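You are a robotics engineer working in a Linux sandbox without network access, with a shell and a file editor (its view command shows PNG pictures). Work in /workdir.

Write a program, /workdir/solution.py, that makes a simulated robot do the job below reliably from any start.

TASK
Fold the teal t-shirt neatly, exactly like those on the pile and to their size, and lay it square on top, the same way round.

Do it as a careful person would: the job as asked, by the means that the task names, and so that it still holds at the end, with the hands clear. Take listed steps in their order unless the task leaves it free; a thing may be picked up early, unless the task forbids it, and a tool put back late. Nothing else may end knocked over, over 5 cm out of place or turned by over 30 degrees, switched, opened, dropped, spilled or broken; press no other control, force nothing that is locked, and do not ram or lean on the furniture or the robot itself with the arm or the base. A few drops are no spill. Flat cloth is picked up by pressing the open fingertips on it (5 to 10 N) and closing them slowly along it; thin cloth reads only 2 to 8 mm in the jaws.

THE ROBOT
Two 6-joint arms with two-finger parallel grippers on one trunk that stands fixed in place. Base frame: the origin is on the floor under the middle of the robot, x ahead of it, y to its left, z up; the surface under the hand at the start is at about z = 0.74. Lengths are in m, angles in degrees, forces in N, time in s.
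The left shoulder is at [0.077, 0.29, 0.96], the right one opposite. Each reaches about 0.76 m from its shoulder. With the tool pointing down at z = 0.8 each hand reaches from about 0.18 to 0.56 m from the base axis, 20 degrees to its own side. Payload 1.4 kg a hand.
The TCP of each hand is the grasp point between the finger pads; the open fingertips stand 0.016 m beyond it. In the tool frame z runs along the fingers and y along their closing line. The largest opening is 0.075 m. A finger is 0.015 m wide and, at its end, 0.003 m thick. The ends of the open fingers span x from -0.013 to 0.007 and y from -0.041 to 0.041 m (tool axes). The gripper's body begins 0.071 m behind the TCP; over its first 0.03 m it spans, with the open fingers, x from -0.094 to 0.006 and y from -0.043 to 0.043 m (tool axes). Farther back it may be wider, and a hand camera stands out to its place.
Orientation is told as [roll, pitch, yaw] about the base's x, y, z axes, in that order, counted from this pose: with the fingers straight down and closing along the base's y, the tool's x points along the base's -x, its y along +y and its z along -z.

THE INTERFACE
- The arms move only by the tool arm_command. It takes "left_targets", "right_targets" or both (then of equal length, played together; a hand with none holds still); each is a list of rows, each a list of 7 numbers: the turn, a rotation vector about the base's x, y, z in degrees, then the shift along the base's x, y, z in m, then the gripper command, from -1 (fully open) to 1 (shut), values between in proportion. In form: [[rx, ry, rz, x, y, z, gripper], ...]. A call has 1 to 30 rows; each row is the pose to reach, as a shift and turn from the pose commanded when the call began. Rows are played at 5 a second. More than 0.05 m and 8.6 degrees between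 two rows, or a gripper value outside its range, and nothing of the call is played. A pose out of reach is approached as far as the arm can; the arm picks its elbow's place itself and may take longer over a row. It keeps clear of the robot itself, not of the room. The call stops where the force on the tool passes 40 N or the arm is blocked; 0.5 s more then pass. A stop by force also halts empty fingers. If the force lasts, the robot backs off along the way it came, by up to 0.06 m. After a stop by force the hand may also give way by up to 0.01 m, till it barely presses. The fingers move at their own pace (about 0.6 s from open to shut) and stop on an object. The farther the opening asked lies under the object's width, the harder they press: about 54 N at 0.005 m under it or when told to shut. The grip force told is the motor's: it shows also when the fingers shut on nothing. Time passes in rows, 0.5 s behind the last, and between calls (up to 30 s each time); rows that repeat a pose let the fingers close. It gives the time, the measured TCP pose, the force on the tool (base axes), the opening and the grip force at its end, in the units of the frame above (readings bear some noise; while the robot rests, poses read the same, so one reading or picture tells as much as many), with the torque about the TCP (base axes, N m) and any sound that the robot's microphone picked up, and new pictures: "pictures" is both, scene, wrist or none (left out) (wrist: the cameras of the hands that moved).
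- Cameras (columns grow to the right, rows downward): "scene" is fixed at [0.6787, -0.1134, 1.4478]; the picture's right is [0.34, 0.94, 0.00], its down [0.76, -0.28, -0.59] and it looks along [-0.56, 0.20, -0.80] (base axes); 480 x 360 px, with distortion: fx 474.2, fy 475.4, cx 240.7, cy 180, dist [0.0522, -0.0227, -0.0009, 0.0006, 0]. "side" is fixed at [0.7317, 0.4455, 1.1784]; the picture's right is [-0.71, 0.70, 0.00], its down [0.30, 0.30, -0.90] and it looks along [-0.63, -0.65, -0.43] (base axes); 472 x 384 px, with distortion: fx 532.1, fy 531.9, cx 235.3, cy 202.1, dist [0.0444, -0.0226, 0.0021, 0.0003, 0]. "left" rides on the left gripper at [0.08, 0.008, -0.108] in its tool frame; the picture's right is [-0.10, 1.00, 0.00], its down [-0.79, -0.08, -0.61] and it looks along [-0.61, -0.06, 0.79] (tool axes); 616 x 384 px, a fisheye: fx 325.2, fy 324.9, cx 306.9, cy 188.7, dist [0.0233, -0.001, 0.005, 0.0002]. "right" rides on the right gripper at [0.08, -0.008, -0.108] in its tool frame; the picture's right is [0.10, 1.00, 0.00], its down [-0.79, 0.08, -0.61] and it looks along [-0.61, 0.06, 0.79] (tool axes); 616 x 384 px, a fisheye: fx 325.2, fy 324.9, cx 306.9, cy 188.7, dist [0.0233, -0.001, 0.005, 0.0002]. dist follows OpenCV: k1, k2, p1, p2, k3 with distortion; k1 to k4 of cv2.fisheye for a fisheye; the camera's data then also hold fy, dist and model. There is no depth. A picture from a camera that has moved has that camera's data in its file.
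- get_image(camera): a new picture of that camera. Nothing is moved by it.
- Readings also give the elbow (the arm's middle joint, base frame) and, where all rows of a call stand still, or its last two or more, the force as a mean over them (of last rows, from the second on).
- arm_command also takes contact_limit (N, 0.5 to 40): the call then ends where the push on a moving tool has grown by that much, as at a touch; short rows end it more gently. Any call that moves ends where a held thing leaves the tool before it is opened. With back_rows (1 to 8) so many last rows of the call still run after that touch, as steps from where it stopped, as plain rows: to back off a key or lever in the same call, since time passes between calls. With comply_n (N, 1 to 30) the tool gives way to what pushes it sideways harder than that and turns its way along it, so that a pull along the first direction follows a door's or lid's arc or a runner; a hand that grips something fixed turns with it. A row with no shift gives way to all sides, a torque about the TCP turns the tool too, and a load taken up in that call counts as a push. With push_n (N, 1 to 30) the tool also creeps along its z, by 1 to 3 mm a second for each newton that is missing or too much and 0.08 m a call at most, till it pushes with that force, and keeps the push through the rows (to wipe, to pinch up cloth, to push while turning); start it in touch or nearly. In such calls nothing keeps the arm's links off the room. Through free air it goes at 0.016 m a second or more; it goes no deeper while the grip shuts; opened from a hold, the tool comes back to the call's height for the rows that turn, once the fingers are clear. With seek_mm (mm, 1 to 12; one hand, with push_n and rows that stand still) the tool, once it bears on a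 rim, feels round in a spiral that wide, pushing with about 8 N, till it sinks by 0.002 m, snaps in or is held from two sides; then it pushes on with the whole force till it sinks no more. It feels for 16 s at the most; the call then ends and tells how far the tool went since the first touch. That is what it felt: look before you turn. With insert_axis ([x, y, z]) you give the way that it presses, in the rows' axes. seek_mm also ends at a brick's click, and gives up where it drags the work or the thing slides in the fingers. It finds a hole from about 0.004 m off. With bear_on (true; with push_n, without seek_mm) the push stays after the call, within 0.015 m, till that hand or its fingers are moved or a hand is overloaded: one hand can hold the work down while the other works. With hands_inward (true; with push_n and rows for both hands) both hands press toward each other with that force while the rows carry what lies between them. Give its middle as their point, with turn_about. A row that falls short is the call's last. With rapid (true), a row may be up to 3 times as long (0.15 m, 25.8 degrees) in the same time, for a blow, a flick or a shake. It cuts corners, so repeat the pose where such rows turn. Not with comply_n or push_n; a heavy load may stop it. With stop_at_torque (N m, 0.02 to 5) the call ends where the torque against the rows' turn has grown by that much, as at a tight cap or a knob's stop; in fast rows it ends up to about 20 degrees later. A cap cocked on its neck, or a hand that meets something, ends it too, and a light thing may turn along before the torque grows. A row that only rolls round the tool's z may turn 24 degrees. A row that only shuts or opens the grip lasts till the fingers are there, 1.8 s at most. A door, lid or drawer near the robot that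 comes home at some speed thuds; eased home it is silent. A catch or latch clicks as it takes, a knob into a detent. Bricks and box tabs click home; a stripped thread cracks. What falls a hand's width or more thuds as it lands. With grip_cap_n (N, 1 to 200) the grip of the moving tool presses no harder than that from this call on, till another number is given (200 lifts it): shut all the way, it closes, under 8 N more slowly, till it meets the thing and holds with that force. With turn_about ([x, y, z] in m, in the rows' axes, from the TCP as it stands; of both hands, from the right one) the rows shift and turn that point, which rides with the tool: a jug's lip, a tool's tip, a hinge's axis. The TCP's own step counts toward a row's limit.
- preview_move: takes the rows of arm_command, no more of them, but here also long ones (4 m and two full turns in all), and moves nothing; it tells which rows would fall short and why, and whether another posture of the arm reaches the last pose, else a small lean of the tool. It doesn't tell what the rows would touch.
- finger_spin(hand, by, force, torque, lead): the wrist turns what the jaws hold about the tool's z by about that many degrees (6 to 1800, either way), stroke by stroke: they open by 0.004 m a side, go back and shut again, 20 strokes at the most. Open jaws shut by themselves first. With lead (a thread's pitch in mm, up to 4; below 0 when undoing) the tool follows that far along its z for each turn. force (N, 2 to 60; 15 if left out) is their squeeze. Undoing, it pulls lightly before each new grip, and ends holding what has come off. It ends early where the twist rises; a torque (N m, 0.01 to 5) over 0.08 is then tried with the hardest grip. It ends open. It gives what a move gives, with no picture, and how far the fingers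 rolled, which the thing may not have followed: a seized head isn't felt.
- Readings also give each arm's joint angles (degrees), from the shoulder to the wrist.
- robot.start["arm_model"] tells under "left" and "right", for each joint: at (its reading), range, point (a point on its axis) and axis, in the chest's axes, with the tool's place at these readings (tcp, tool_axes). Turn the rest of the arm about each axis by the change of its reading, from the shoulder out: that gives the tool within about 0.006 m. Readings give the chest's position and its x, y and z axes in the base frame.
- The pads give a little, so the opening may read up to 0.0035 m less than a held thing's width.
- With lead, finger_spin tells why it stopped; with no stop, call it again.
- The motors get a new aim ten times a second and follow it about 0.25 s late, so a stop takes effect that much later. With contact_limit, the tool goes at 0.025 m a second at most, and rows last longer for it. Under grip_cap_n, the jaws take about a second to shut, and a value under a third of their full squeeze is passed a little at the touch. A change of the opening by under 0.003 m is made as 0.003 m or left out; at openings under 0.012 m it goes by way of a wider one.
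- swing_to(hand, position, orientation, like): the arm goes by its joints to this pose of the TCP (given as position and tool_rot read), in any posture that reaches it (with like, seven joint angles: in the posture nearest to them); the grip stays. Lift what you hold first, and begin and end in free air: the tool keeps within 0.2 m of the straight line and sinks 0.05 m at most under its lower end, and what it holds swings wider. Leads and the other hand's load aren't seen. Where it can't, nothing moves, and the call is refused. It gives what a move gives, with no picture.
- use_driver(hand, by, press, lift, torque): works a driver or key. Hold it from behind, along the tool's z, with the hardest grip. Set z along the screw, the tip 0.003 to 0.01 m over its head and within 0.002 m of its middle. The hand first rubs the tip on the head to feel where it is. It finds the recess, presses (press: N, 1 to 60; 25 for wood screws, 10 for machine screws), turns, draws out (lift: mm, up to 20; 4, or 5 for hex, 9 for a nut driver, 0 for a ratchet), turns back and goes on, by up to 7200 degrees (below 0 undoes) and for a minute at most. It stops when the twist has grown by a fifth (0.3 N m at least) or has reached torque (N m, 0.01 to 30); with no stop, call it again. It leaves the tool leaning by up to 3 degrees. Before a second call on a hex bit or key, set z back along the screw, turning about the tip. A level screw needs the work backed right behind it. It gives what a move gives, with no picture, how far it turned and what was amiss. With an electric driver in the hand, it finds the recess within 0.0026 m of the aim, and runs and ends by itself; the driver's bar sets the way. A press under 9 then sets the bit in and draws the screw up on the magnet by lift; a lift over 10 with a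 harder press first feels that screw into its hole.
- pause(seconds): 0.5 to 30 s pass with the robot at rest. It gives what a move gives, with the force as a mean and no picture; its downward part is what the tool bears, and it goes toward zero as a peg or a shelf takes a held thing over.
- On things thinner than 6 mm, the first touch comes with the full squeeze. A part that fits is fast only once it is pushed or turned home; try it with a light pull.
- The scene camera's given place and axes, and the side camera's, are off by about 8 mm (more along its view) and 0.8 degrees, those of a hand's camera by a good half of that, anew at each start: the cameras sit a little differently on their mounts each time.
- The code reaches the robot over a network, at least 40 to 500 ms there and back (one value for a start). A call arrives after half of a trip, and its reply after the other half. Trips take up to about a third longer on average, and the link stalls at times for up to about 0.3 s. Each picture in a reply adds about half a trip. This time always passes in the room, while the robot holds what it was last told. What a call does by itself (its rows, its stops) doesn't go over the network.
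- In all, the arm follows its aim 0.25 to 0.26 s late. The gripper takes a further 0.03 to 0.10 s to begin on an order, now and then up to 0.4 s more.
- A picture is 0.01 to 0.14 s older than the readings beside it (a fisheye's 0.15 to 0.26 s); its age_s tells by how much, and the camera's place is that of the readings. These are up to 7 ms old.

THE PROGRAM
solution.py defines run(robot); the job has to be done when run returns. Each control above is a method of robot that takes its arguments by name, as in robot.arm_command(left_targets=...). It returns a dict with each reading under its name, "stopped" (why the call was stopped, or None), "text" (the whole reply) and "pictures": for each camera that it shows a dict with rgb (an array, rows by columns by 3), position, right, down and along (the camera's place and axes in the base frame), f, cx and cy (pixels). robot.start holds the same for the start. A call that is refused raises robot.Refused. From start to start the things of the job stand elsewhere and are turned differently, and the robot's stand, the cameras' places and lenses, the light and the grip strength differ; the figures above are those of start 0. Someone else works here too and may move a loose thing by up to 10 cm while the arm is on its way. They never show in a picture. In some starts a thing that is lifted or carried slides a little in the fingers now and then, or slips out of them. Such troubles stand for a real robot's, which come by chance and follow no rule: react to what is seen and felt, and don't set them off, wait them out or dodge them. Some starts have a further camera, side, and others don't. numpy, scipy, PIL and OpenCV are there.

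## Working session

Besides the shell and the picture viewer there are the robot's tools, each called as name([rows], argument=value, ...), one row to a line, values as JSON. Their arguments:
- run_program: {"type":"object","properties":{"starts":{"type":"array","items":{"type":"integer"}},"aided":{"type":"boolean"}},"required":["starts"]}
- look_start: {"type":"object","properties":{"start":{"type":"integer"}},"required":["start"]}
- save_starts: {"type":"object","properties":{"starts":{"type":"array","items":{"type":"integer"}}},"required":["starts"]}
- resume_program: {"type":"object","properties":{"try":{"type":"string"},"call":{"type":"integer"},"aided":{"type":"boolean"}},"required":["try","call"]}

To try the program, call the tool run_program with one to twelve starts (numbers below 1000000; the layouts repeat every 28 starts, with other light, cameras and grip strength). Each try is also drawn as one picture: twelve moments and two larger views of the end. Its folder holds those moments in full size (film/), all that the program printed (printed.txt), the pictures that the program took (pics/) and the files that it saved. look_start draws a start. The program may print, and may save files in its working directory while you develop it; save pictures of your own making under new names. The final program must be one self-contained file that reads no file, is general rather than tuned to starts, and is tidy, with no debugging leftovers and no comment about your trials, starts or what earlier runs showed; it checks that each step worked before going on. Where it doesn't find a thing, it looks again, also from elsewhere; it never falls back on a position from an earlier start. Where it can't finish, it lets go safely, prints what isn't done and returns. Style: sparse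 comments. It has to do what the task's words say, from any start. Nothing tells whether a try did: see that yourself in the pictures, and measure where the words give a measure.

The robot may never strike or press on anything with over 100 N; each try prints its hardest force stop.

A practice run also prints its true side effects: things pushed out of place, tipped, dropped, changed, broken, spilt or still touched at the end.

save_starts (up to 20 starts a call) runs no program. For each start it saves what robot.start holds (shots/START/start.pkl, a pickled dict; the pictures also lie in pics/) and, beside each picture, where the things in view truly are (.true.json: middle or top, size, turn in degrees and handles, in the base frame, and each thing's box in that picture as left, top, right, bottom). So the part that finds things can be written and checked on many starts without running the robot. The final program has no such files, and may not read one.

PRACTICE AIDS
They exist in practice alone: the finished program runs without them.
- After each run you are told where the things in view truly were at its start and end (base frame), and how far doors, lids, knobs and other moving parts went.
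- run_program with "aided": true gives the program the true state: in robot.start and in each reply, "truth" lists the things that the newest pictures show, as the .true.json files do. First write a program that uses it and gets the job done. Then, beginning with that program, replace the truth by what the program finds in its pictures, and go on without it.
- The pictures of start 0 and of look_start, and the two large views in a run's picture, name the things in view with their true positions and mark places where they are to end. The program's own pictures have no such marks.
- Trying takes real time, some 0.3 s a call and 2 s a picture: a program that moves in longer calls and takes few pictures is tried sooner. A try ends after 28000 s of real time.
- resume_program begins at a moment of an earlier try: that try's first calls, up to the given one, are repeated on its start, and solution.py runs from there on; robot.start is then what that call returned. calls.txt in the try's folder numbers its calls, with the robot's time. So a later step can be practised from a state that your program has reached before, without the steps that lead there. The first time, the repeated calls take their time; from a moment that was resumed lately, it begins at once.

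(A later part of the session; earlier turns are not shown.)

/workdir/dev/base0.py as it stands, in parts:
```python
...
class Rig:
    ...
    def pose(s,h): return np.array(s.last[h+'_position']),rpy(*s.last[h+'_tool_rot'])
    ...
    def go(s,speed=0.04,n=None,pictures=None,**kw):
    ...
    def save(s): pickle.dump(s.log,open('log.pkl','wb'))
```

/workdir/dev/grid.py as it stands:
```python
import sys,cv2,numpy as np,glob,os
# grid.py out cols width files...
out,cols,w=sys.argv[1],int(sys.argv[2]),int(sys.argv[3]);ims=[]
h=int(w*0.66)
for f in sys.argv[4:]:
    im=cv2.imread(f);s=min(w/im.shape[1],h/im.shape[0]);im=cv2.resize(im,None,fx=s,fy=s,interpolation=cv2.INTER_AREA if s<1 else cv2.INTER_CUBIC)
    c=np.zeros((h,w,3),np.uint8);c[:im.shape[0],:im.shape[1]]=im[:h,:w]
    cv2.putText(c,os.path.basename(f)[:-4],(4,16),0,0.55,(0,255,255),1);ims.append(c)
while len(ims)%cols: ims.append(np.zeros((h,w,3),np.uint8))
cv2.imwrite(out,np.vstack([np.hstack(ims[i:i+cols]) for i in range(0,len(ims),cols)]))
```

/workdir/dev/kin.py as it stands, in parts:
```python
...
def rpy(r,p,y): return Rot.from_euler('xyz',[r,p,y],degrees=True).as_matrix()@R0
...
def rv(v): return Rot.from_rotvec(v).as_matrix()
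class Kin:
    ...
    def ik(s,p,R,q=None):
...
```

View /tmp/g.png

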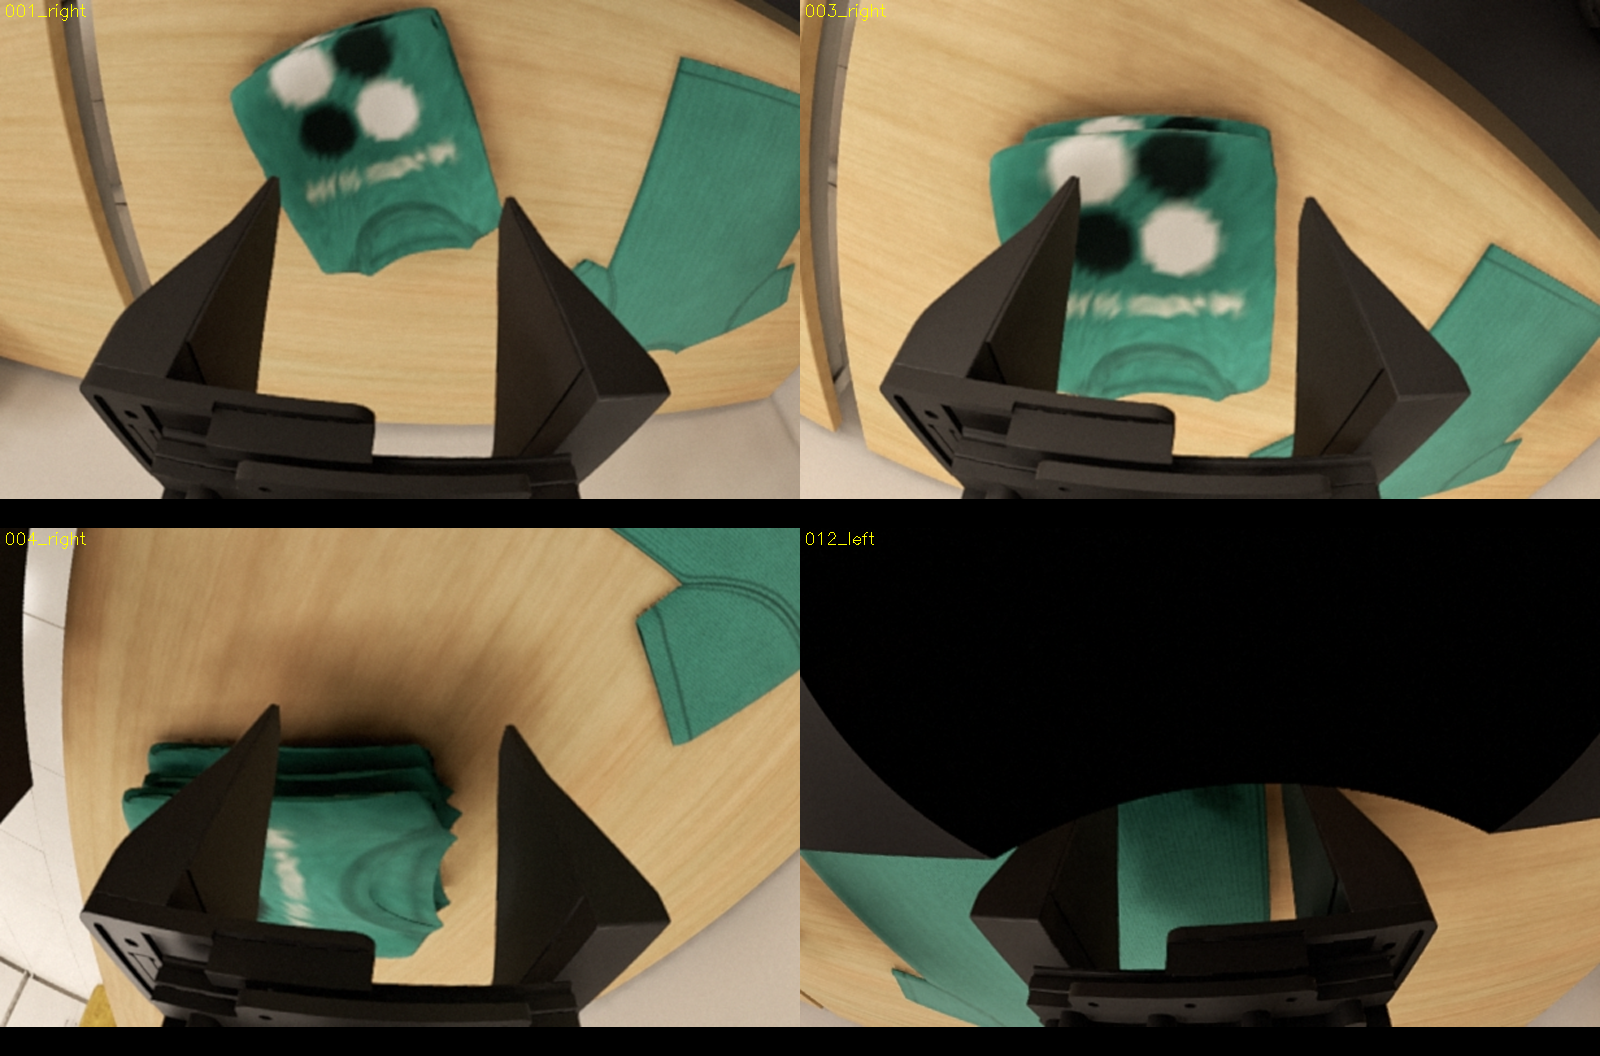

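```bash
cd /workdir/dev; cat > e1.py <<'E'
def tr(r):
    for t in r.get('truth',[]):
        if 'neck' in t: print('   T',{k:v for k,v in t.items() if k not in('name','corners','box')})
def note(r):
    for l in r['text'].split('\n'):
        k=l.split(':')[0]
        if not any(k.endswith(x) for x in ('position','tool_rot','contact_force','torque','width','grip_force','angles','elbow','axes','z of')) and k!='t': print('   !',l)
def pinch(g,h,p,R,op=-1,n=10,f=7):
    p=np.array(p)
    g.go(**{h:(p+[0,0,0.04],R,op)})
    r=g.go(**{h:(p+[0,0,0.005],R)},n=2)
    r=g.go(**{h:(g.cmd[h][0],R)},n=8,push_n=f,pictures='wrist'); note(r)
    r=g.go(**{h:(g.cmd[h][0],R,1)},n=n,push_n=f,pictures='wrist'); note(r)
    g.cmd[h]=(g.pose(h)[0],R)
def run(robot):
    g=Rig(robot)
    D=rpy(0,0,11)
    r=g.go(left=([0.33,0.13,0.86],rpy(0,-15,-85)))
    pinch(g,'right',[0.335,-0.08,0.757],D)
    def snap():
        robot.get_image(camera='left'); tr(robot.get_image(camera='side'))
    r=g.go(right=(g.cmd['right'][0]+[0,0,0.05],D,1),pictures='both'); note(r); snap()
    r=g.go(right=(g.cmd['right'][0]+[0,0,0.08],D,1),pictures='both'); note(r); snap()
    r=g.go(right=([0.335,-0.08,0.762],D,1),pictures='both'); note(r); snap()
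    r=g.go(right=(g.cmd['right'][0],D,-1),n=4,pictures='both'); note(r)
    r=g.go(right=([0.3,-0.1,0.9],D,-1),pictures='both'); note(r); snap()
    g.save()
E
cat kin.py base0.py e1.py > ../solution.py
```

```text
(no output)
```

run_program(starts=[1], aided=true)

```text
start 1: the program ran to its end; ended at 25 s after 18 calls; force stops 0; side effects: none; picture: runs/005_start1/film.png
truly, at the start (base frame, m): teal t-shirt middle [0.503, 0.077, 0.742], its own corners (two of the hem, then the upper outer ends) [[0.309, -0.132, 0.742], [0.243, 0.195, 0.742], [0.566, 0.347, 0.743], [0.665, -0.148, 0.743]], the middle of its top edge [0.702, 0.117, 0.742], 100% lying open; folded teal t-shirt middle [0.385, -0.306, 0.792], turned -118.0 degrees; folded teal t-shirt middle [0.391, -0.308, 0.771], turned -117.0 degrees; folded teal t-shirt middle [0.388, -0.301, 0.75], turned -119.0 degrees
truly, at the end (base frame, m): teal t-shirt middle [0.472, 0.044, 0.744], its own corners (two of the hem, then the upper outer ends) [[0.279, -0.078, 0.753], [0.221, 0.115, 0.742], [0.522, 0.31, 0.741], [0.61, -0.171, 0.742]], the middle of its top edge [0.667, 0.086, 0.742], 91% lying open; folded teal t-shirt middle [0.385, -0.306, 0.792], turned -118.0 degrees; folded teal t-shirt middle [0.391, -0.308, 0.771], turned -117.0 degrees; folded teal t-shirt middle [0.388, -0.301, 0.75], turned -119.0 degrees
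-0.1 -0.4  0.6] F [-1.8, 0.9, 0.1] w 0.0751 0.1
t 4.3 wall 0.7 {} None
    right p [ 0.337  -0.0795  0.8014] err [2.  0.5 4.4] [ 0.2 -0.8 -0.3] F [-1.0, -0.4, 1.5] w 0.0751 0.1
t 5.3 wall 0.8 {} None
    right p [ 0.3378 -0.078   0.7663] err [2.8 2.  4.3] [ 0.1 -0.7 -0.3] F [-0.2, 0.7, 1.7] w 0.0751 0.1
t 7.5 wall 8.6 {'push_n': 7, 'pictures': 'wrist'} None
    right p [ 0.338  -0.0779  0.7573] err [ 3.   2.1 -4.7] [ 0.3 -0.6 -0.3] F [-1.4, -0.7, 7.4] w 0.0749 0.0
   ! left_mean force: [-0.32, 0.65, 1.22]
   ! right_mean force: [-0.54, -0.49, 4.69]
t 16.7 wall 43.1 {'push_n': 7, 'pictures': 'wrist'} None
    right p [ 0.3381 -0.0742  0.7574] err [ 3.1  5.8 -4.6] [ 1.2 -0.3  0. ] F [0.7, 0.7, 9.2] w 0.0056 8.4
   ! left_mean force: [-0.27, 0.5, 0.87]
   ! right_mean force: [0.5, 0.41, 9.33]
t 17.7 wall 5.4 {'pictures': 'both'} None
    right p [ 0.3318 -0.0802  0.7865] err [ -6.3  -6.  -20.9] [ 0.3  0.6 -0.1] F [1.1, 0.3, -2.3] w 0.0052 7.5
   T {'centre': [0.492, 0.061, 0.746], 'top_z': 0.801, 'own_corners': [[0.298, -0.103, 0.768], [0.229, 0.156, 0.742], [0.542, 0.331, 0.743], [0.649, -0.154, 0.742]], 'lies_open': 0.98, 'neck': [0.691, 0.108, 0.742]}
t 18.9 wall 4.8 {'pictures': 'both'} None
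    right p [ 0.3309 -0.082   0.8652] err [ -7.2  -7.8 -22.2] [ 0.2  0.7 -0.1] F [1.3, 0.4, -1.4] w 0.0052 7.8
   T {'centre': [0.474, 0.041, 0.759], 'top_z': 0.879, 'own_corners': [[0.297, -0.105, 0.847], [0.222, 0.1, 0.742], [0.521, 0.31, 0.743], [0.61, -0.171, 0.742]], 'lies_open': 0.89, 'neck': [0.667, 0.086, 0.742]}
t 20.5 wall 6.6 {'pictures': 'both'} None
    right p [ 0.3332 -0.0802  0.7604] err [-1.8 -0.2 -1.6] [ 1.1 -0.5 -0.2] F [-2.6, -0.9, 7.6] w 0.0052 7.5
   T {'centre': [0.474, 0.04, 0.744], 'top_z': 0.772, 'own_corners': [[0.298, -0.103, 0.752], [0.222, 0.1, 0.742], [0.521, 0.31, 0.743], [0.61, -0.171, 0.742]], 'lies_open': 0.89, 'neck': [0.667, 0.086, 0.742]}
t 22.9 wall 11.7 {'pictures': 'both'} None
    right p [ 0.3337 -0.0836  0.7596] err [-1.3 -3.6 -2.4] [ 0.7 -0.3  0. ] F [0.2, -1.1, 6.9] w 0.0749 0.1
   ! left_mean force: [-0.24, 0.37, 0.8]
   ! right_mean force: [-1.03, -1.05, 6.92]
t 24.3 wall 6.8 {'pictures': 'both'} None
    right p [ 0.2949 -0.1074  0.8765] err [ -5.1  -7.4 -23.5] [-0.2  1.   0.1] F [0.0, 1.0, -1.9] w 0.0751 0.1
   T {'centre': [0.472, 0.044, 0.744], 'top_z': 0.771, 'own_corners': [[0.279, -0.078, 0.753], [0.221, 0.115, 0.742], [0.522, 0.31, 0.741], [0.61, -0.171, 0.742]], 'lies_open': 0.91, 'neck': [0.667, 0.086, 0.742]}
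```

```bash
cd /workdir/dev; P=../runs/005_start1/pics; ls $P | grep png | tr '\n' ' '; python3 grid.py /tmp/g.png 3 560 $(ls $P/*_right.png | tail -n +2 | head -3) $(ls $P/*_left.png | tail -n +2) $(ls $P/*_side.png | tail -n +2) $(ls $P/*_scene.png | tail -n 1)
```

```text
000_left.png 000_right.png 000_scene.png 000_side.png 005_right.png 006_right.png 008_right.png 008_scene.png 009_left.png 010_side.png 011_right.png 011_scene.png 012_left.png 013_side.png 014_right.png 014_scene.png 015_left.png 016_side.png 017_right.png 017_scene.png 018_right.png 018_scene.png 019_left.png 020_side.png 
```

View /tmp/g.png

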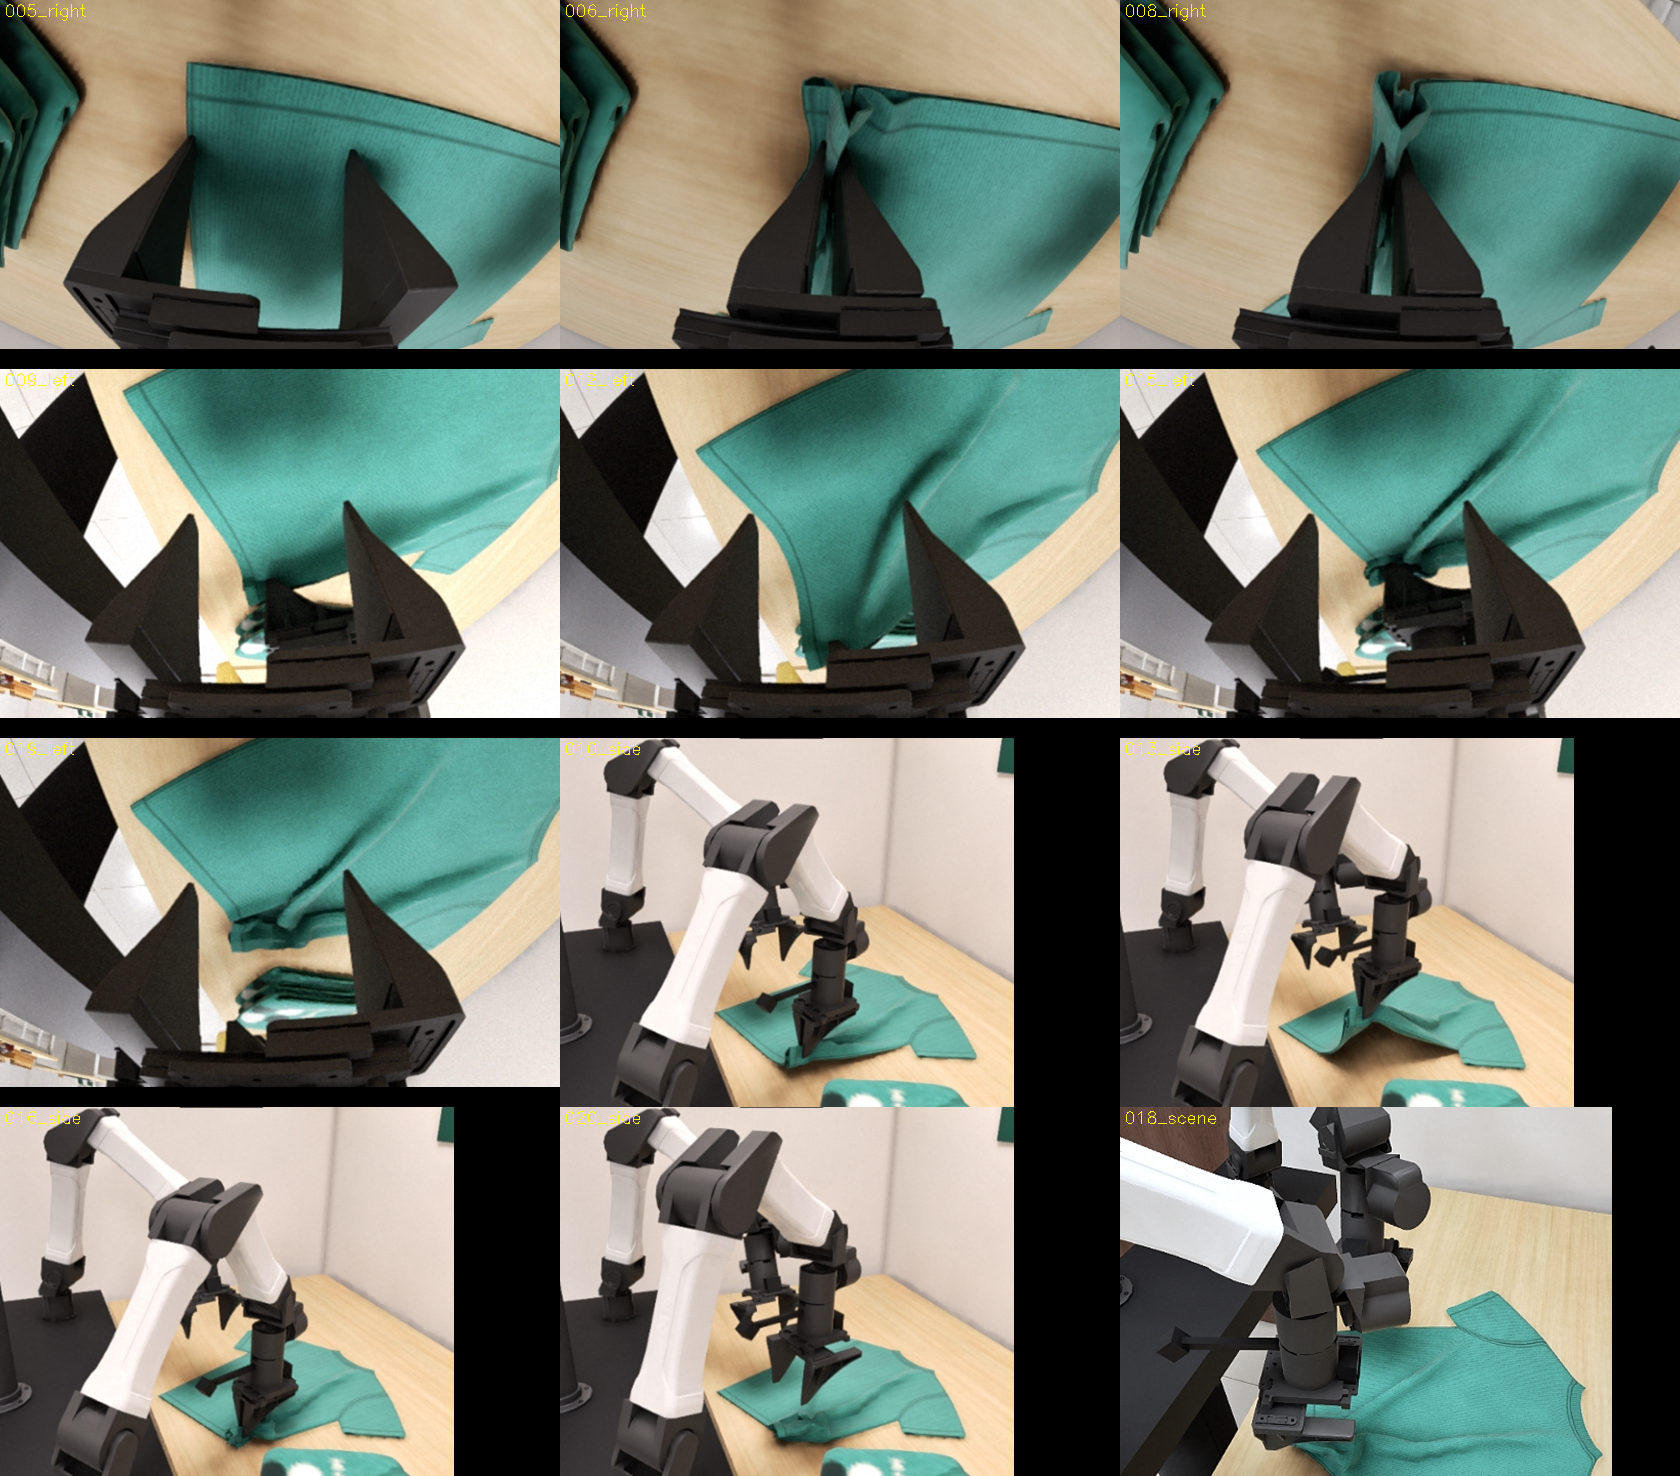

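```bash
cd /workdir/dev; cat > cam.py <<'E'
class Cam:
    def __init__(s,pic):
        s.rgb=pic.get('rgb'); s.p=np.array(pic['position'],float)
        s.R=Rot.from_matrix(np.array([pic['right'],pic['down'],pic['along']],float).T).as_matrix()
        s.K=np.array([[pic['f'],0,pic['cx']],[0,pic.get('fy',pic['f']),pic['cy']],[0,0,1.]])
        s.D=np.array(pic['dist'],float); s.fish=pic['model']=='fisheye'
    def rays(s,px):
        px=np.asarray(px,float).reshape(-1,1,2)
        if s.fish:
            m=(px[:,0]-s.K[:2,2])/np.diag(s.K)[:2]; rd=np.linalg.norm(m,axis=1)+1e-12; t=rd.copy()
            for _ in range(6): t=rd/(1+np.polyval(np.r_[s.D[::-1],0],t*t))
            return np.c_[m*(np.sin(t)/rd)[:,None],np.cos(t)]
        n=cv2.undistortPoints(px,s.K,s.D)[:,0]; d=np.c_[n,np.ones(len(n))]
        return d/np.linalg.norm(d,axis=1)[:,None]
    def project(s,P):
        c=(np.asarray(P,float).reshape(-1,3)-s.p)@s.R
        if s.fish:
            r=np.linalg.norm(c[:,:2],axis=1)+1e-12; t=np.arctan2(r,c[:,2])
            m=c[:,:2]*(t*(1+np.polyval(np.r_[s.D[::-1],0],t*t))/r)[:,None]
            return m*np.diag(s.K)[:2]+s.K[:2,2]
        return cv2.projectPoints(c,np.zeros(3),np.zeros(3),s.K,s.D)[0][:,0]
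    def ground(s,px,z):
        d=s.rays(px)@s.R.T
        return s.p+d*((z-s.p[2])/d[:,2])[:,None]
    def top(s,z,x0,x1,y0,y1,res=0.001):
        X,Y=np.meshgrid(np.arange(x1,x0,-res),np.arange(y1,y0,-res),indexing='ij')
        uv=s.project(np.c_[X.ravel(),Y.ravel(),np.full(X.size,z)]).astype(np.float32).reshape(*X.shape,2)
        return cv2.remap(s.rgb,uv[...,0],uv[...,1],cv2.INTER_LINEAR)
E
cat > lib.py <<'E'
from kin import *
import pickle,json,glob,os
exec(open('/workdir/dev/cam.py').read())
def shot(s): return pickle.load(open(f'/workdir/shots/{s}/start.pkl','rb'))
def truth(s):
    sh=None;pl=None
    for f in glob.glob(f'/workdir/shots/{s}/pics/*.true.json'):
        for x in json.load(open(f))['things']:
            if 'neck' in x: sh=x
            elif pl is None or x['centre'][2]>pl['centre'][2]: pl=x
    return sh,pl
def loadpic(f):
    d=json.load(open(f[:-4]+'.json')); d['rgb']=cv2.imread(f)[:,:,::-1].copy(); return d
E
cat > t1.py <<'E'
from lib import *
ims=[]
for s,c in [(2,'scene'),(11,'side'),(4,'scene'),(1,'right'),(7,'right'),(21,'left')]:
    cam=Cam(shot(s)['pictures'][c]); sh,_=truth(s)
    cx,cy=sh['centre'][:2]
    im=cam.top(0.742,cx-.3,cx+.28,cy-.29,cy+.29)[:580,:580,::-1].copy()
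    for p in sh['own_corners']+[sh['neck']]:
        cv2.circle(im,(int((cy+.29-p[1])*1000),int((cx+.28-p[0])*1000)),3,(0,0,255),-1)
    ims.append(im)
cv2.imwrite('/tmp/g.png',np.vstack([np.hstack(ims[:3]),np.hstack(ims[3:])]))
E
python3 t1.py
```

```text
(no output)
```

View /tmp/g.png

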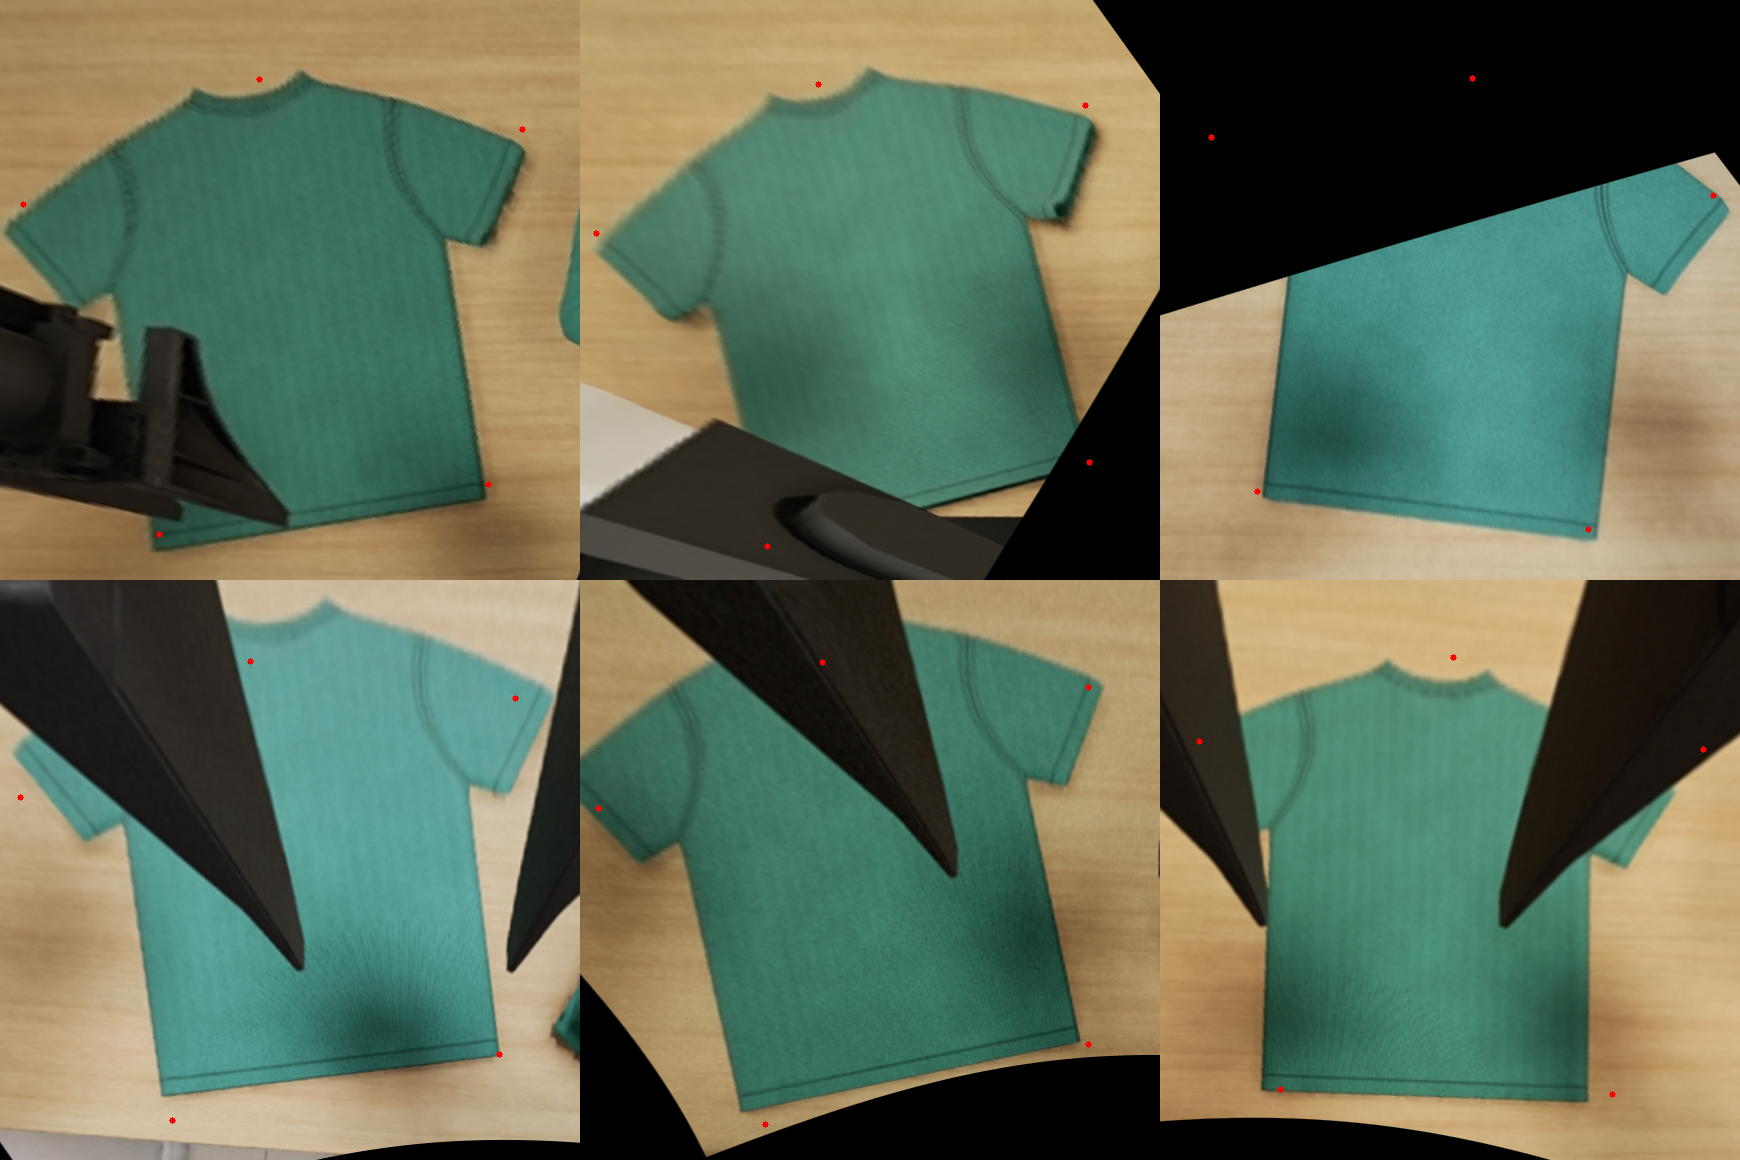

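```bash
cd /workdir/dev; cat > seg.py <<'E'
def classify(rgb):
    f=cv2.GaussianBlur(rgb.astype(np.float32),(0,0),0.8)
    r,g,b=f[...,0],f[...,1],f[...,2]
    teal=((g-r)>0.16*(g+r)+3)&(g>b*0.85)
    wood=((r-b)>0.07*(r+b))&(r>g)&(r>75)
    return teal,wood,g-r
def outline_pixels(rgb):
    teal,wood,d=classify(rgb)
    m=cv2.morphologyEx(teal.astype(np.uint8),cv2.MORPH_OPEN,np.ones((3,3),np.uint8))
    ms=cv2.GaussianBlur(m.astype(np.float32),(0,0),2.0)
    gx,gy=cv2.Sobel(ms,cv2.CV_32F,1,0),cv2.Sobel(ms,cv2.CV_32F,0,1)
    cs=[c[:,0] for c in cv2.findContours(m,cv2.RETR_EXTERNAL,cv2.CHAIN_APPROX_NONE)[0] if len(c)>60]
    if not cs: return np.zeros((0,2)),np.zeros((0,2))
    p=np.vstack(cs); n=-np.c_[gx[p[:,1],p[:,0]],gy[p[:,1],p[:,0]]]; n/=np.linalg.norm(n,axis=1)[:,None]+1e-9
    H,W=m.shape; ts=np.arange(-3,6.01,0.5)
    q=(p[:,None]+ts[None,:,None]*n[:,None]).astype(np.float32)
    ok=(q[...,0].min(1)>1)&(q[...,0].max(1)<W-2)&(q[...,1].min(1)>1)&(q[...,1].max(1)<H-2)
    p,n,q=p[ok],n[ok],q[ok]
    qi=np.round(q).astype(int)
    ok=wood[qi[:,-1,1],qi[:,-1,0]]&wood[qi[:,-4,1],qi[:,-4,0]]&teal[qi[:,0,1],qi[:,0,0]]
    p,n,q=p[ok],n[ok],q[ok]
    if not len(p): return np.zeros((0,2)),np.zeros((0,2))
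    v=cv2.remap(cv2.GaussianBlur(rgb[...,0].astype(np.float32),(0,0),0.6),q[...,0],q[...,1],cv2.INTER_LINEAR)
    lo,hi=v[:,:3].mean(1,keepdims=True),v[:,-4:].mean(1,keepdims=True)
    t=ts[-1]+0.25-0.5*np.clip((v-lo)/np.maximum(hi-lo,10),0,1).sum(1)
    return p+t[:,None]*n,n
E
echo "exec(open('/workdir/dev/seg.py').read())" >> lib.py
cat > t2.py <<'E'
from lib import *
from scipy.optimize import least_squares
import copy
half=np.array([[0,.1665],[.262,.1665],[.25,.21],[.335,.26],[.40,.15],[.428,.068],[.44,.055],[.425,.03],[.42,0]])
def poly(h): return np.vstack([h,h[-2::-1]*[1,-1]])
def sdist(P,poly):
    a=poly;b=np.roll(poly,-1,0);d=b-a
    t=np.clip(((P[:,None]-a)*d).sum(2)/(d*d).sum(1),0,1)
    e=P[:,None]-(a+t[...,None]*d);D=np.linalg.norm(e,axis=2);k=D.argmin(1);i=np.arange(len(P))
    return D[i,k]*np.sign(d[k,0]*e[i,k,1]-d[k,1]*e[i,k,0])
obs=[]
for s in range(28):
    st=shot(s);sh,pl=truth(s);c=np.array(sh['own_corners'])[:,:2];o=(c[0]+c[1])/2
    ax=np.array(sh['neck'][:2])-o;ax/=np.linalg.norm(ax);M=np.array([ax,[-ax[1],ax[0]]])
    for n,p in st['pictures'].items():
        cam=Cam(p);px,_=outline_pixels(cam.rgb);G=cam.ground(px,0.742)[:,:2]
        k=(np.abs(sdist((G-o)@M.T,poly(half)))<0.06)&(np.linalg.norm(G-pl['centre'][:2],axis=1)>0.16)
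        px=px[k][::4]
        obs.append(dict(s=s,n=n,cam=cam,rays=cam.rays(px)@cam.R.T,o=o,M=M,x=np.zeros(6)))
def loc(ob,x):
    d=ob['rays']@rv(x[:3]).T;p=ob['cam'].p+x[3:]
    G=p+d*((0.742-p[2])/d[:,2])[:,None]
    return (G[:,:2]-ob['o'])@ob['M'].T,np.linalg.norm(G-p,axis=1)
for it in range(6):
    for ob in obs:
        w=np.r_[[1/.05]*3,[1/.015]*3] if ob['cam'].fish else np.r_[[1/.01]*3,[1/.006]*3]
        def f(x):
            L,r=loc(ob,x);return np.r_[sdist(L,poly(half))/r/0.005,x*w]
        ob['x']=least_squares(f,ob['x'],loss='soft_l1' if it<2 else 'cauchy',x_scale=0.01).x
    L=np.vstack([loc(ob,ob['x'])[0] for ob in obs])[::2]
    def f(h):
        hh=np.vstack([[0,.1665],np.r_[h,0].reshape(-1,2)]);return sdist(L,poly(hh))/0.002
    h=least_squares(f,half[1:].ravel()[:-1],loss='cauchy',x_scale=.01).x
    half=np.vstack([[0,.1665],np.r_[h,0].reshape(-1,2)]);print(half.round(4).tolist())
for ob in obs:
    if ob['cam'].fish:
        st=shot(ob['s']);tcp=np.array(st[ob['n']+'_position']);x=ob['x']
        dt=rv(x[:3])@(tcp-ob['cam'].p)+ob['cam'].p+x[3:]-tcp
        L,r=loc(ob,x)
        print(ob['s'],ob['n'],len(L),'rot',np.degrees(x[:3]).round(1),'cam',(x[3:]*1e3).round(0),'tcp',(dt*1e3).round(0),'res %.1f'%(np.median(np.abs(sdist(L,poly(half))))*1e3))
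im=np.full((1000,1200,3),255,np.uint8)
for ob in obs:
    for u,v in loc(ob,ob['x'])[0]: cv2.circle(im,(int(600-v*2000),int(950-u*2000)),1,(255,0,0) if ob['cam'].fish else (0,160,0),-1)
cv2.polylines(im,[np.int32(np.c_[600-poly(half)[:,1]*2000,950-poly(half)[:,0]*2000])],True,(0,0,255),1)
cv2.imwrite('/tmp/g.png',im)
E
time python3 t2.py
```

```text
[[0.0, 0.1665], [0.2606, 0.166], [0.2456, 0.205], [0.3364, 0.2618], [0.3931, 0.1608], [0.4256, 0.0777], [0.4428, 0.0357], [0.4375, 0.0652], [0.4241, 0.0]]
[[0.0, 0.1665], [0.2602, 0.1655], [0.2453, 0.2047], [0.3366, 0.2618], [0.4004, 0.1474], [0.3016, 0.3867], [0.4694, -0.0291], [0.4372, 0.062], [0.4254, 0.0]]
[[0.0, 0.1665], [0.2601, 0.1653], [0.2452, 0.2046], [0.3366, 0.2618], [0.4108, 0.1285], [0.3604, 0.2397], [0.4864, -0.0684], [0.4377, 0.0613], [0.4258, 0.0]]
[[0.0, 0.1665], [0.2601, 0.1651], [0.2453, 0.2045], [0.3367, 0.2617], [0.4163, 0.1187], [0.3635, 0.2318], [0.5137, -0.1336], [0.4379, 0.0612], [0.426, 0.0]]
[[0.0, 0.1665], [0.2602, 0.1651], [0.2453, 0.2045], [0.3369, 0.2617], [0.4198, 0.1123], [0.367, 0.2231], [0.5142, -0.1335], [0.4382, 0.061], [0.426, 0.0]]
[[0.0, 0.1665], [0.2602, 0.165], [0.2453, 0.2045], [0.337, 0.2617], [0.4231, 0.1065], [0.3672, 0.2226], [0.5144, -0.1335], [0.4383, 0.0609], [0.4261, 0.0]]
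0 right 181 rot [-0.9  1.6  1.2] cam [13. -2. -4.] tcp [10. -2. -7.] res 0.2
0 left 163 rot [-2.1  0.9 -0.3] cam [-3.  7.  1.] tcp [-5.  2.  0.] res 0.2
1 right 229 rot [-0.9  1.5  4.3] cam [ 6. -4. -3.] tcp [ 2.  0. -5.] res 0.2
1 left 164 rot [-0.5 -1.8 -0.8] cam [ 1.  7. -5.] tcp [ 4.  5. -2.] res 0.3
2 right 182 rot [-1.1  2.4 -3.2] cam [10.  1. -7.] tcp [  6.  -6. -11.] res 0.2
2 left 166 rot [-4.7 -4.8  0.2] cam [ -8.   1. -11.] tcp [ 1. -7. -3.] res 0.1
3 right 180 rot [-0.8 -2.8  1.4] cam [ -2.  -3. -15.] tcp [  3.  -3. -11.] res 0.2
3 left 171 rot [-0.6  0.6  8.1] cam [-1. -3.  2.] tcp [-1.  7.  2.] res 0.2
4 right 199 rot [ 1.2 -1.1  4.2] cam [ 3. -2. -6.] tcp [ 4.  6. -4.] res 0.3
4 left 186 rot [ 1.2  3.8 -1.7] cam [12.  6.  5.] tcp [ 5.  6. -0.] res 0.1
5 right 211 rot [-0.  -0.4  1.6] cam [-2.  1. -6.] tcp [-1.  3. -5.] res 0.3
5 left 176 rot [-0.5  1.4 -1.1] cam [2. 9. 2.] tcp [-1.  7.  0.] res 0.1
6 right 169 rot [1.2 2.5 1.5] cam [ 6. -9. -7.] tcp [  1.  -5. -10.] res 0.2
6 left 195 rot [ 2.2  0.9 -3.8] cam [ 6. 13. -6.] tcp [ 3. 12. -8.] res 0.2
7 right 252 rot [-1.8  0.9  2. ] cam [ 2.  1. -4.] tcp [-0.  0. -6.] res 0.2
7 left 165 rot [1.1 4.1 2.1] cam [11.  3.  4.] tcp [ 3.  8. -2.] res 0.3
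8 right 224 rot [-0.1 -3.8  4.8] cam [  5.   4. -11.] tcp [10. 11. -6.] res 0.2
8 left 172 rot [0.4 3.3 2.1] cam [13.  1.  7.] tcp [7. 5. 3.] res 0.2
9 right 203 rot [-2.7  0.1  0.6] cam [ 1. -1. -2.] tcp [ 0. -5. -3.] res 0.3
9 left 158 rot [2.9 3.8 0.1] cam [14.  4. 10.] tcp [6. 9. 5.] res 0.2
10 right 166 rot [ 0.3 -2.9  4.7] cam [-10.  -6.  -7.] tcp [-6.  1. -3.] res 0.4
10 left 186 rot [-2.5 -0.8  1. ] cam [-0.  1. -3.] tcp [ 1. -3. -2.] res 0.3
11 right 209 rot [-1.8 -0.2  6.2] cam [ 5. -8. -5.] tcp [ 4. -2. -5.] res 0.3
11 left 166 rot [1.8 1.4 2.8] cam [  8.   0. -10.] tcp [  5.   8. -12.] res 0.2
12 right 199 rot [-0.3 -1.3  0.6] cam [ 5.  1. -5.] tcp [ 7.  2. -3.] res 0.2
12 left 199 rot [ 2.1 -0.5  1.1] cam [  5.  -3. -10.] tcp [  6.   3. -10.] res 0.3
13 right 174 rot [0.2 4.7 3.9] cam [ 12. -16.   5.] tcp [  3. -10.  -1.] res 0.3
13 left 184 rot [0.5 0.9 0.6] cam [-0.  4. -2.] tcp [-2.  6. -3.] res 0.2
14 right 205 rot [0.1 1.7 2.2] cam [ 6. -3.  6.] tcp [2. 0. 4.] res 0.3
14 left 186 rot [ 1.6  1.1 -0.6] cam [ 2. -2.  4.] tcp [-0.  1.  3.] res 0.2
15 right 194 rot [-1.7 -1.3 -2.2] cam [ -1.   6. -11.] tcp [  1.  -0. -10.] res 0.3
15 left 166 rot [-0.8  1.  -0.4] cam [ 4. -4. -2.] tcp [ 2. -6. -3.] res 0.2
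16 right 170 rot [ 1.8 -3.8  3.1] cam [-15.   1.  -7.] tcp [-9.  9. -1.] res 0.3
16 left 174 rot [2.5 2.9 0.3] cam [9. 2. 1.] tcp [ 3.  7. -4.] res 0.2
17 right 174 rot [-0.5  0.2 -0.5] cam [ 2. -1.  3.] tcp [ 2. -3.  3.] res 0.2
17 left 173 rot [1.8 1.2 3.5] cam [6. 1. 2.] tcp [ 4. 10.  1.] res 0.2
18 right 219 rot [ 1.6  0.8 -2.6] cam [ 9. -3. -4.] tcp [ 7. -4. -5.] res 0.2
18 left 164 rot [-0.2 -2.4 -0.3] cam [-2. -4. -8.] tcp [ 2. -5. -5.] res 0.1
19 right 215 rot [0.4 2.1 0.4] cam [ 16.  -4. -18.] tcp [ 12.  -3. -21.] res 0.3
19 left 204 rot [1.8 1.4 2.6] cam [ 9. -2. -3.] tcp [ 7.  5. -5.] res 0.2
20 right 201 rot [-1.9  1.4 -0.4] cam [ 4. -2. -4.] tcp [ 1. -7. -6.] res 0.3
20 left 170 rot [0.7 4.1 1.7] cam [9. 4. 5.] tcp [ 1.  7. -1.] res 0.2
21 right 216 rot [-0.6  1.7  0.9] cam [ 4. -7. -1.] tcp [ 1. -7. -3.] res 0.2
21 left 195 rot [-3.4 -0.9  0.6] cam [-2.  3. -4.] tcp [-0. -2. -2.] res 0.2
22 right 193 rot [-0.8 -1.   1.9] cam [-3. -1.  0.] tcp [-1.  0.  1.] res 0.3
22 left 181 rot [ 1.8 -0.2 -5.2] cam [2. 4. 1.] tcp [1. 0. 1.] res 0.1
23 right 170 rot [ 1.4 -0.3 -2.3] cam [  6.  -2. -10.] tcp [  7.  -3. -10.] res 0.5
23 left 201 rot [ 3.2 -1.2 -1.2] cam [ 1. -2.  8.] tcp [3. 3. 9.] res 0.2
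24 right 201 rot [-0.2 -1.6  0.8] cam [ 2.  3. -3.] tcp [ 4.  4. -1.] res 0.3
24 left 195 rot [ 0.7 -1.   0.9] cam [ 0. -1.  0.] tcp [2. 1. 2.] res 0.2
25 right 161 rot [ 0.8  0.7 -2.5] cam [5. 1. 1.] tcp [ 4. -1. -0.] res 0.1
25 left 169 rot [-0.5 -0.   0.9] cam [  4.   1. -10.] tcp [  4.   1. -10.] res 0.2
26 right 240 rot [-1.5  0.5  0.5] cam [ 8. -2. -8.] tcp [ 7. -4. -9.] res 0.3
26 left 161 rot [ 0.7 -3.2  0.8] cam [  2.  -6. -10.] tcp [ 8. -4. -6.] res 0.3
27 right 179 rot [ 3.1 -1.  -0.7] cam [-8. -1.  0.] tcp [-6.  4.  2.] res 0.2
27 left 182 rot [ 1.5  1.8 -0.3] cam [12.  6. -7.] tcp [  9.   8. -10.] res 0.2
real	1m1.131s
user	1m21.739s
sys	0m9.017s
```

View /tmp/g.png

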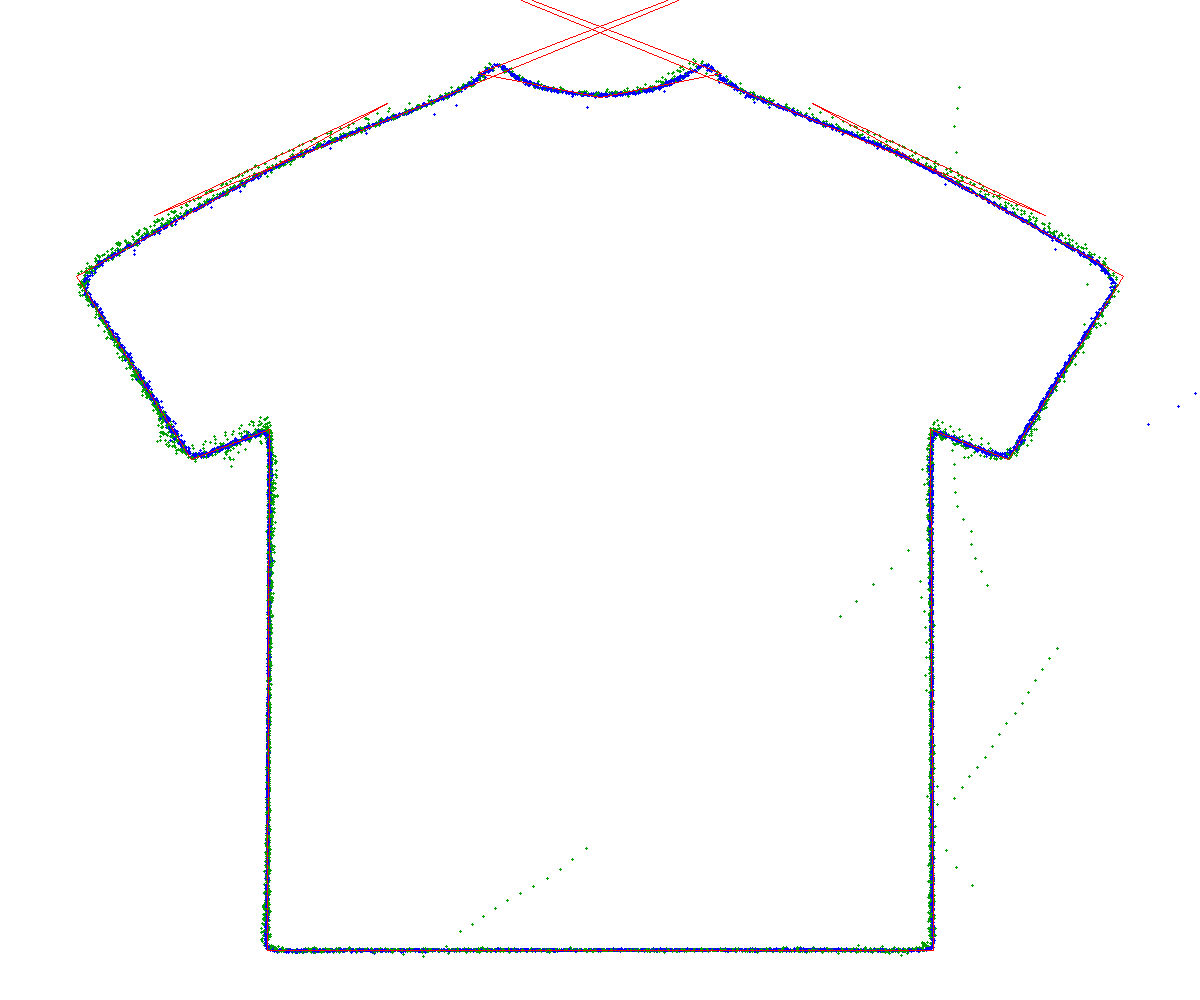

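```bash
cd /workdir/dev; cat > e1.py <<'E'
def run(robot):
    g=Rig(robot)
    rs=np.random.RandomState(1)
    ax=np.array([0,0,1.])
    for h,sg in (('left',1),('right',-1)):
        o='right' if h=='left' else 'left'
        g.go(**{o:([0.28,-sg*0.42,1.0],rpy(0,0,0))})
        K=Kin(robot.start['arm_model'][h],np.array(robot.start['chest position']))
        n=0
        while n<16:
            p=np.array([rs.uniform(0.27,0.6),sg*rs.uniform(-0.1,0.25),rs.uniform(0.84,1.0)])
            t=np.array([0.47,0.03])-p[:2]
            yaw=np.degrees(np.arctan2(t[1],t[0]))+rs.uniform(-40,40)
            if abs(yaw)>130: continue
            az=np.arctan2(p[1]-sg*0.3,p[0]-0.06)
            R=rv(np.radians(rs.uniform(-5,40))*np.array([np.sin(az),-np.cos(az),0]))@rpy(0,0,yaw)
            q0=K.at.copy();q0[0]=-sg*az
            q,e=K.ik(p,R,q0)
            if e>1e-3 or (np.minimum(q-K.rng[:,0],K.rng[:,1]-q)<0.1).any() or q[2]<0.4: continue
            if abs(Rot.from_matrix(R@g.cmd[h][1].T).magnitude())>2.0: continue
            g.go(**{h:(p,R)}); g.go(**{h:(p,R)},n=1,pictures='wrist'); n+=1
        g.go(**{h:([0.28,sg*0.42,1.0],rpy(0,0,0))})
    g.log.insert(0,robot.start)
    g.save()
E
cat kin.py base0.py e1.py > ../solution.py
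```

```text
(no output)
```

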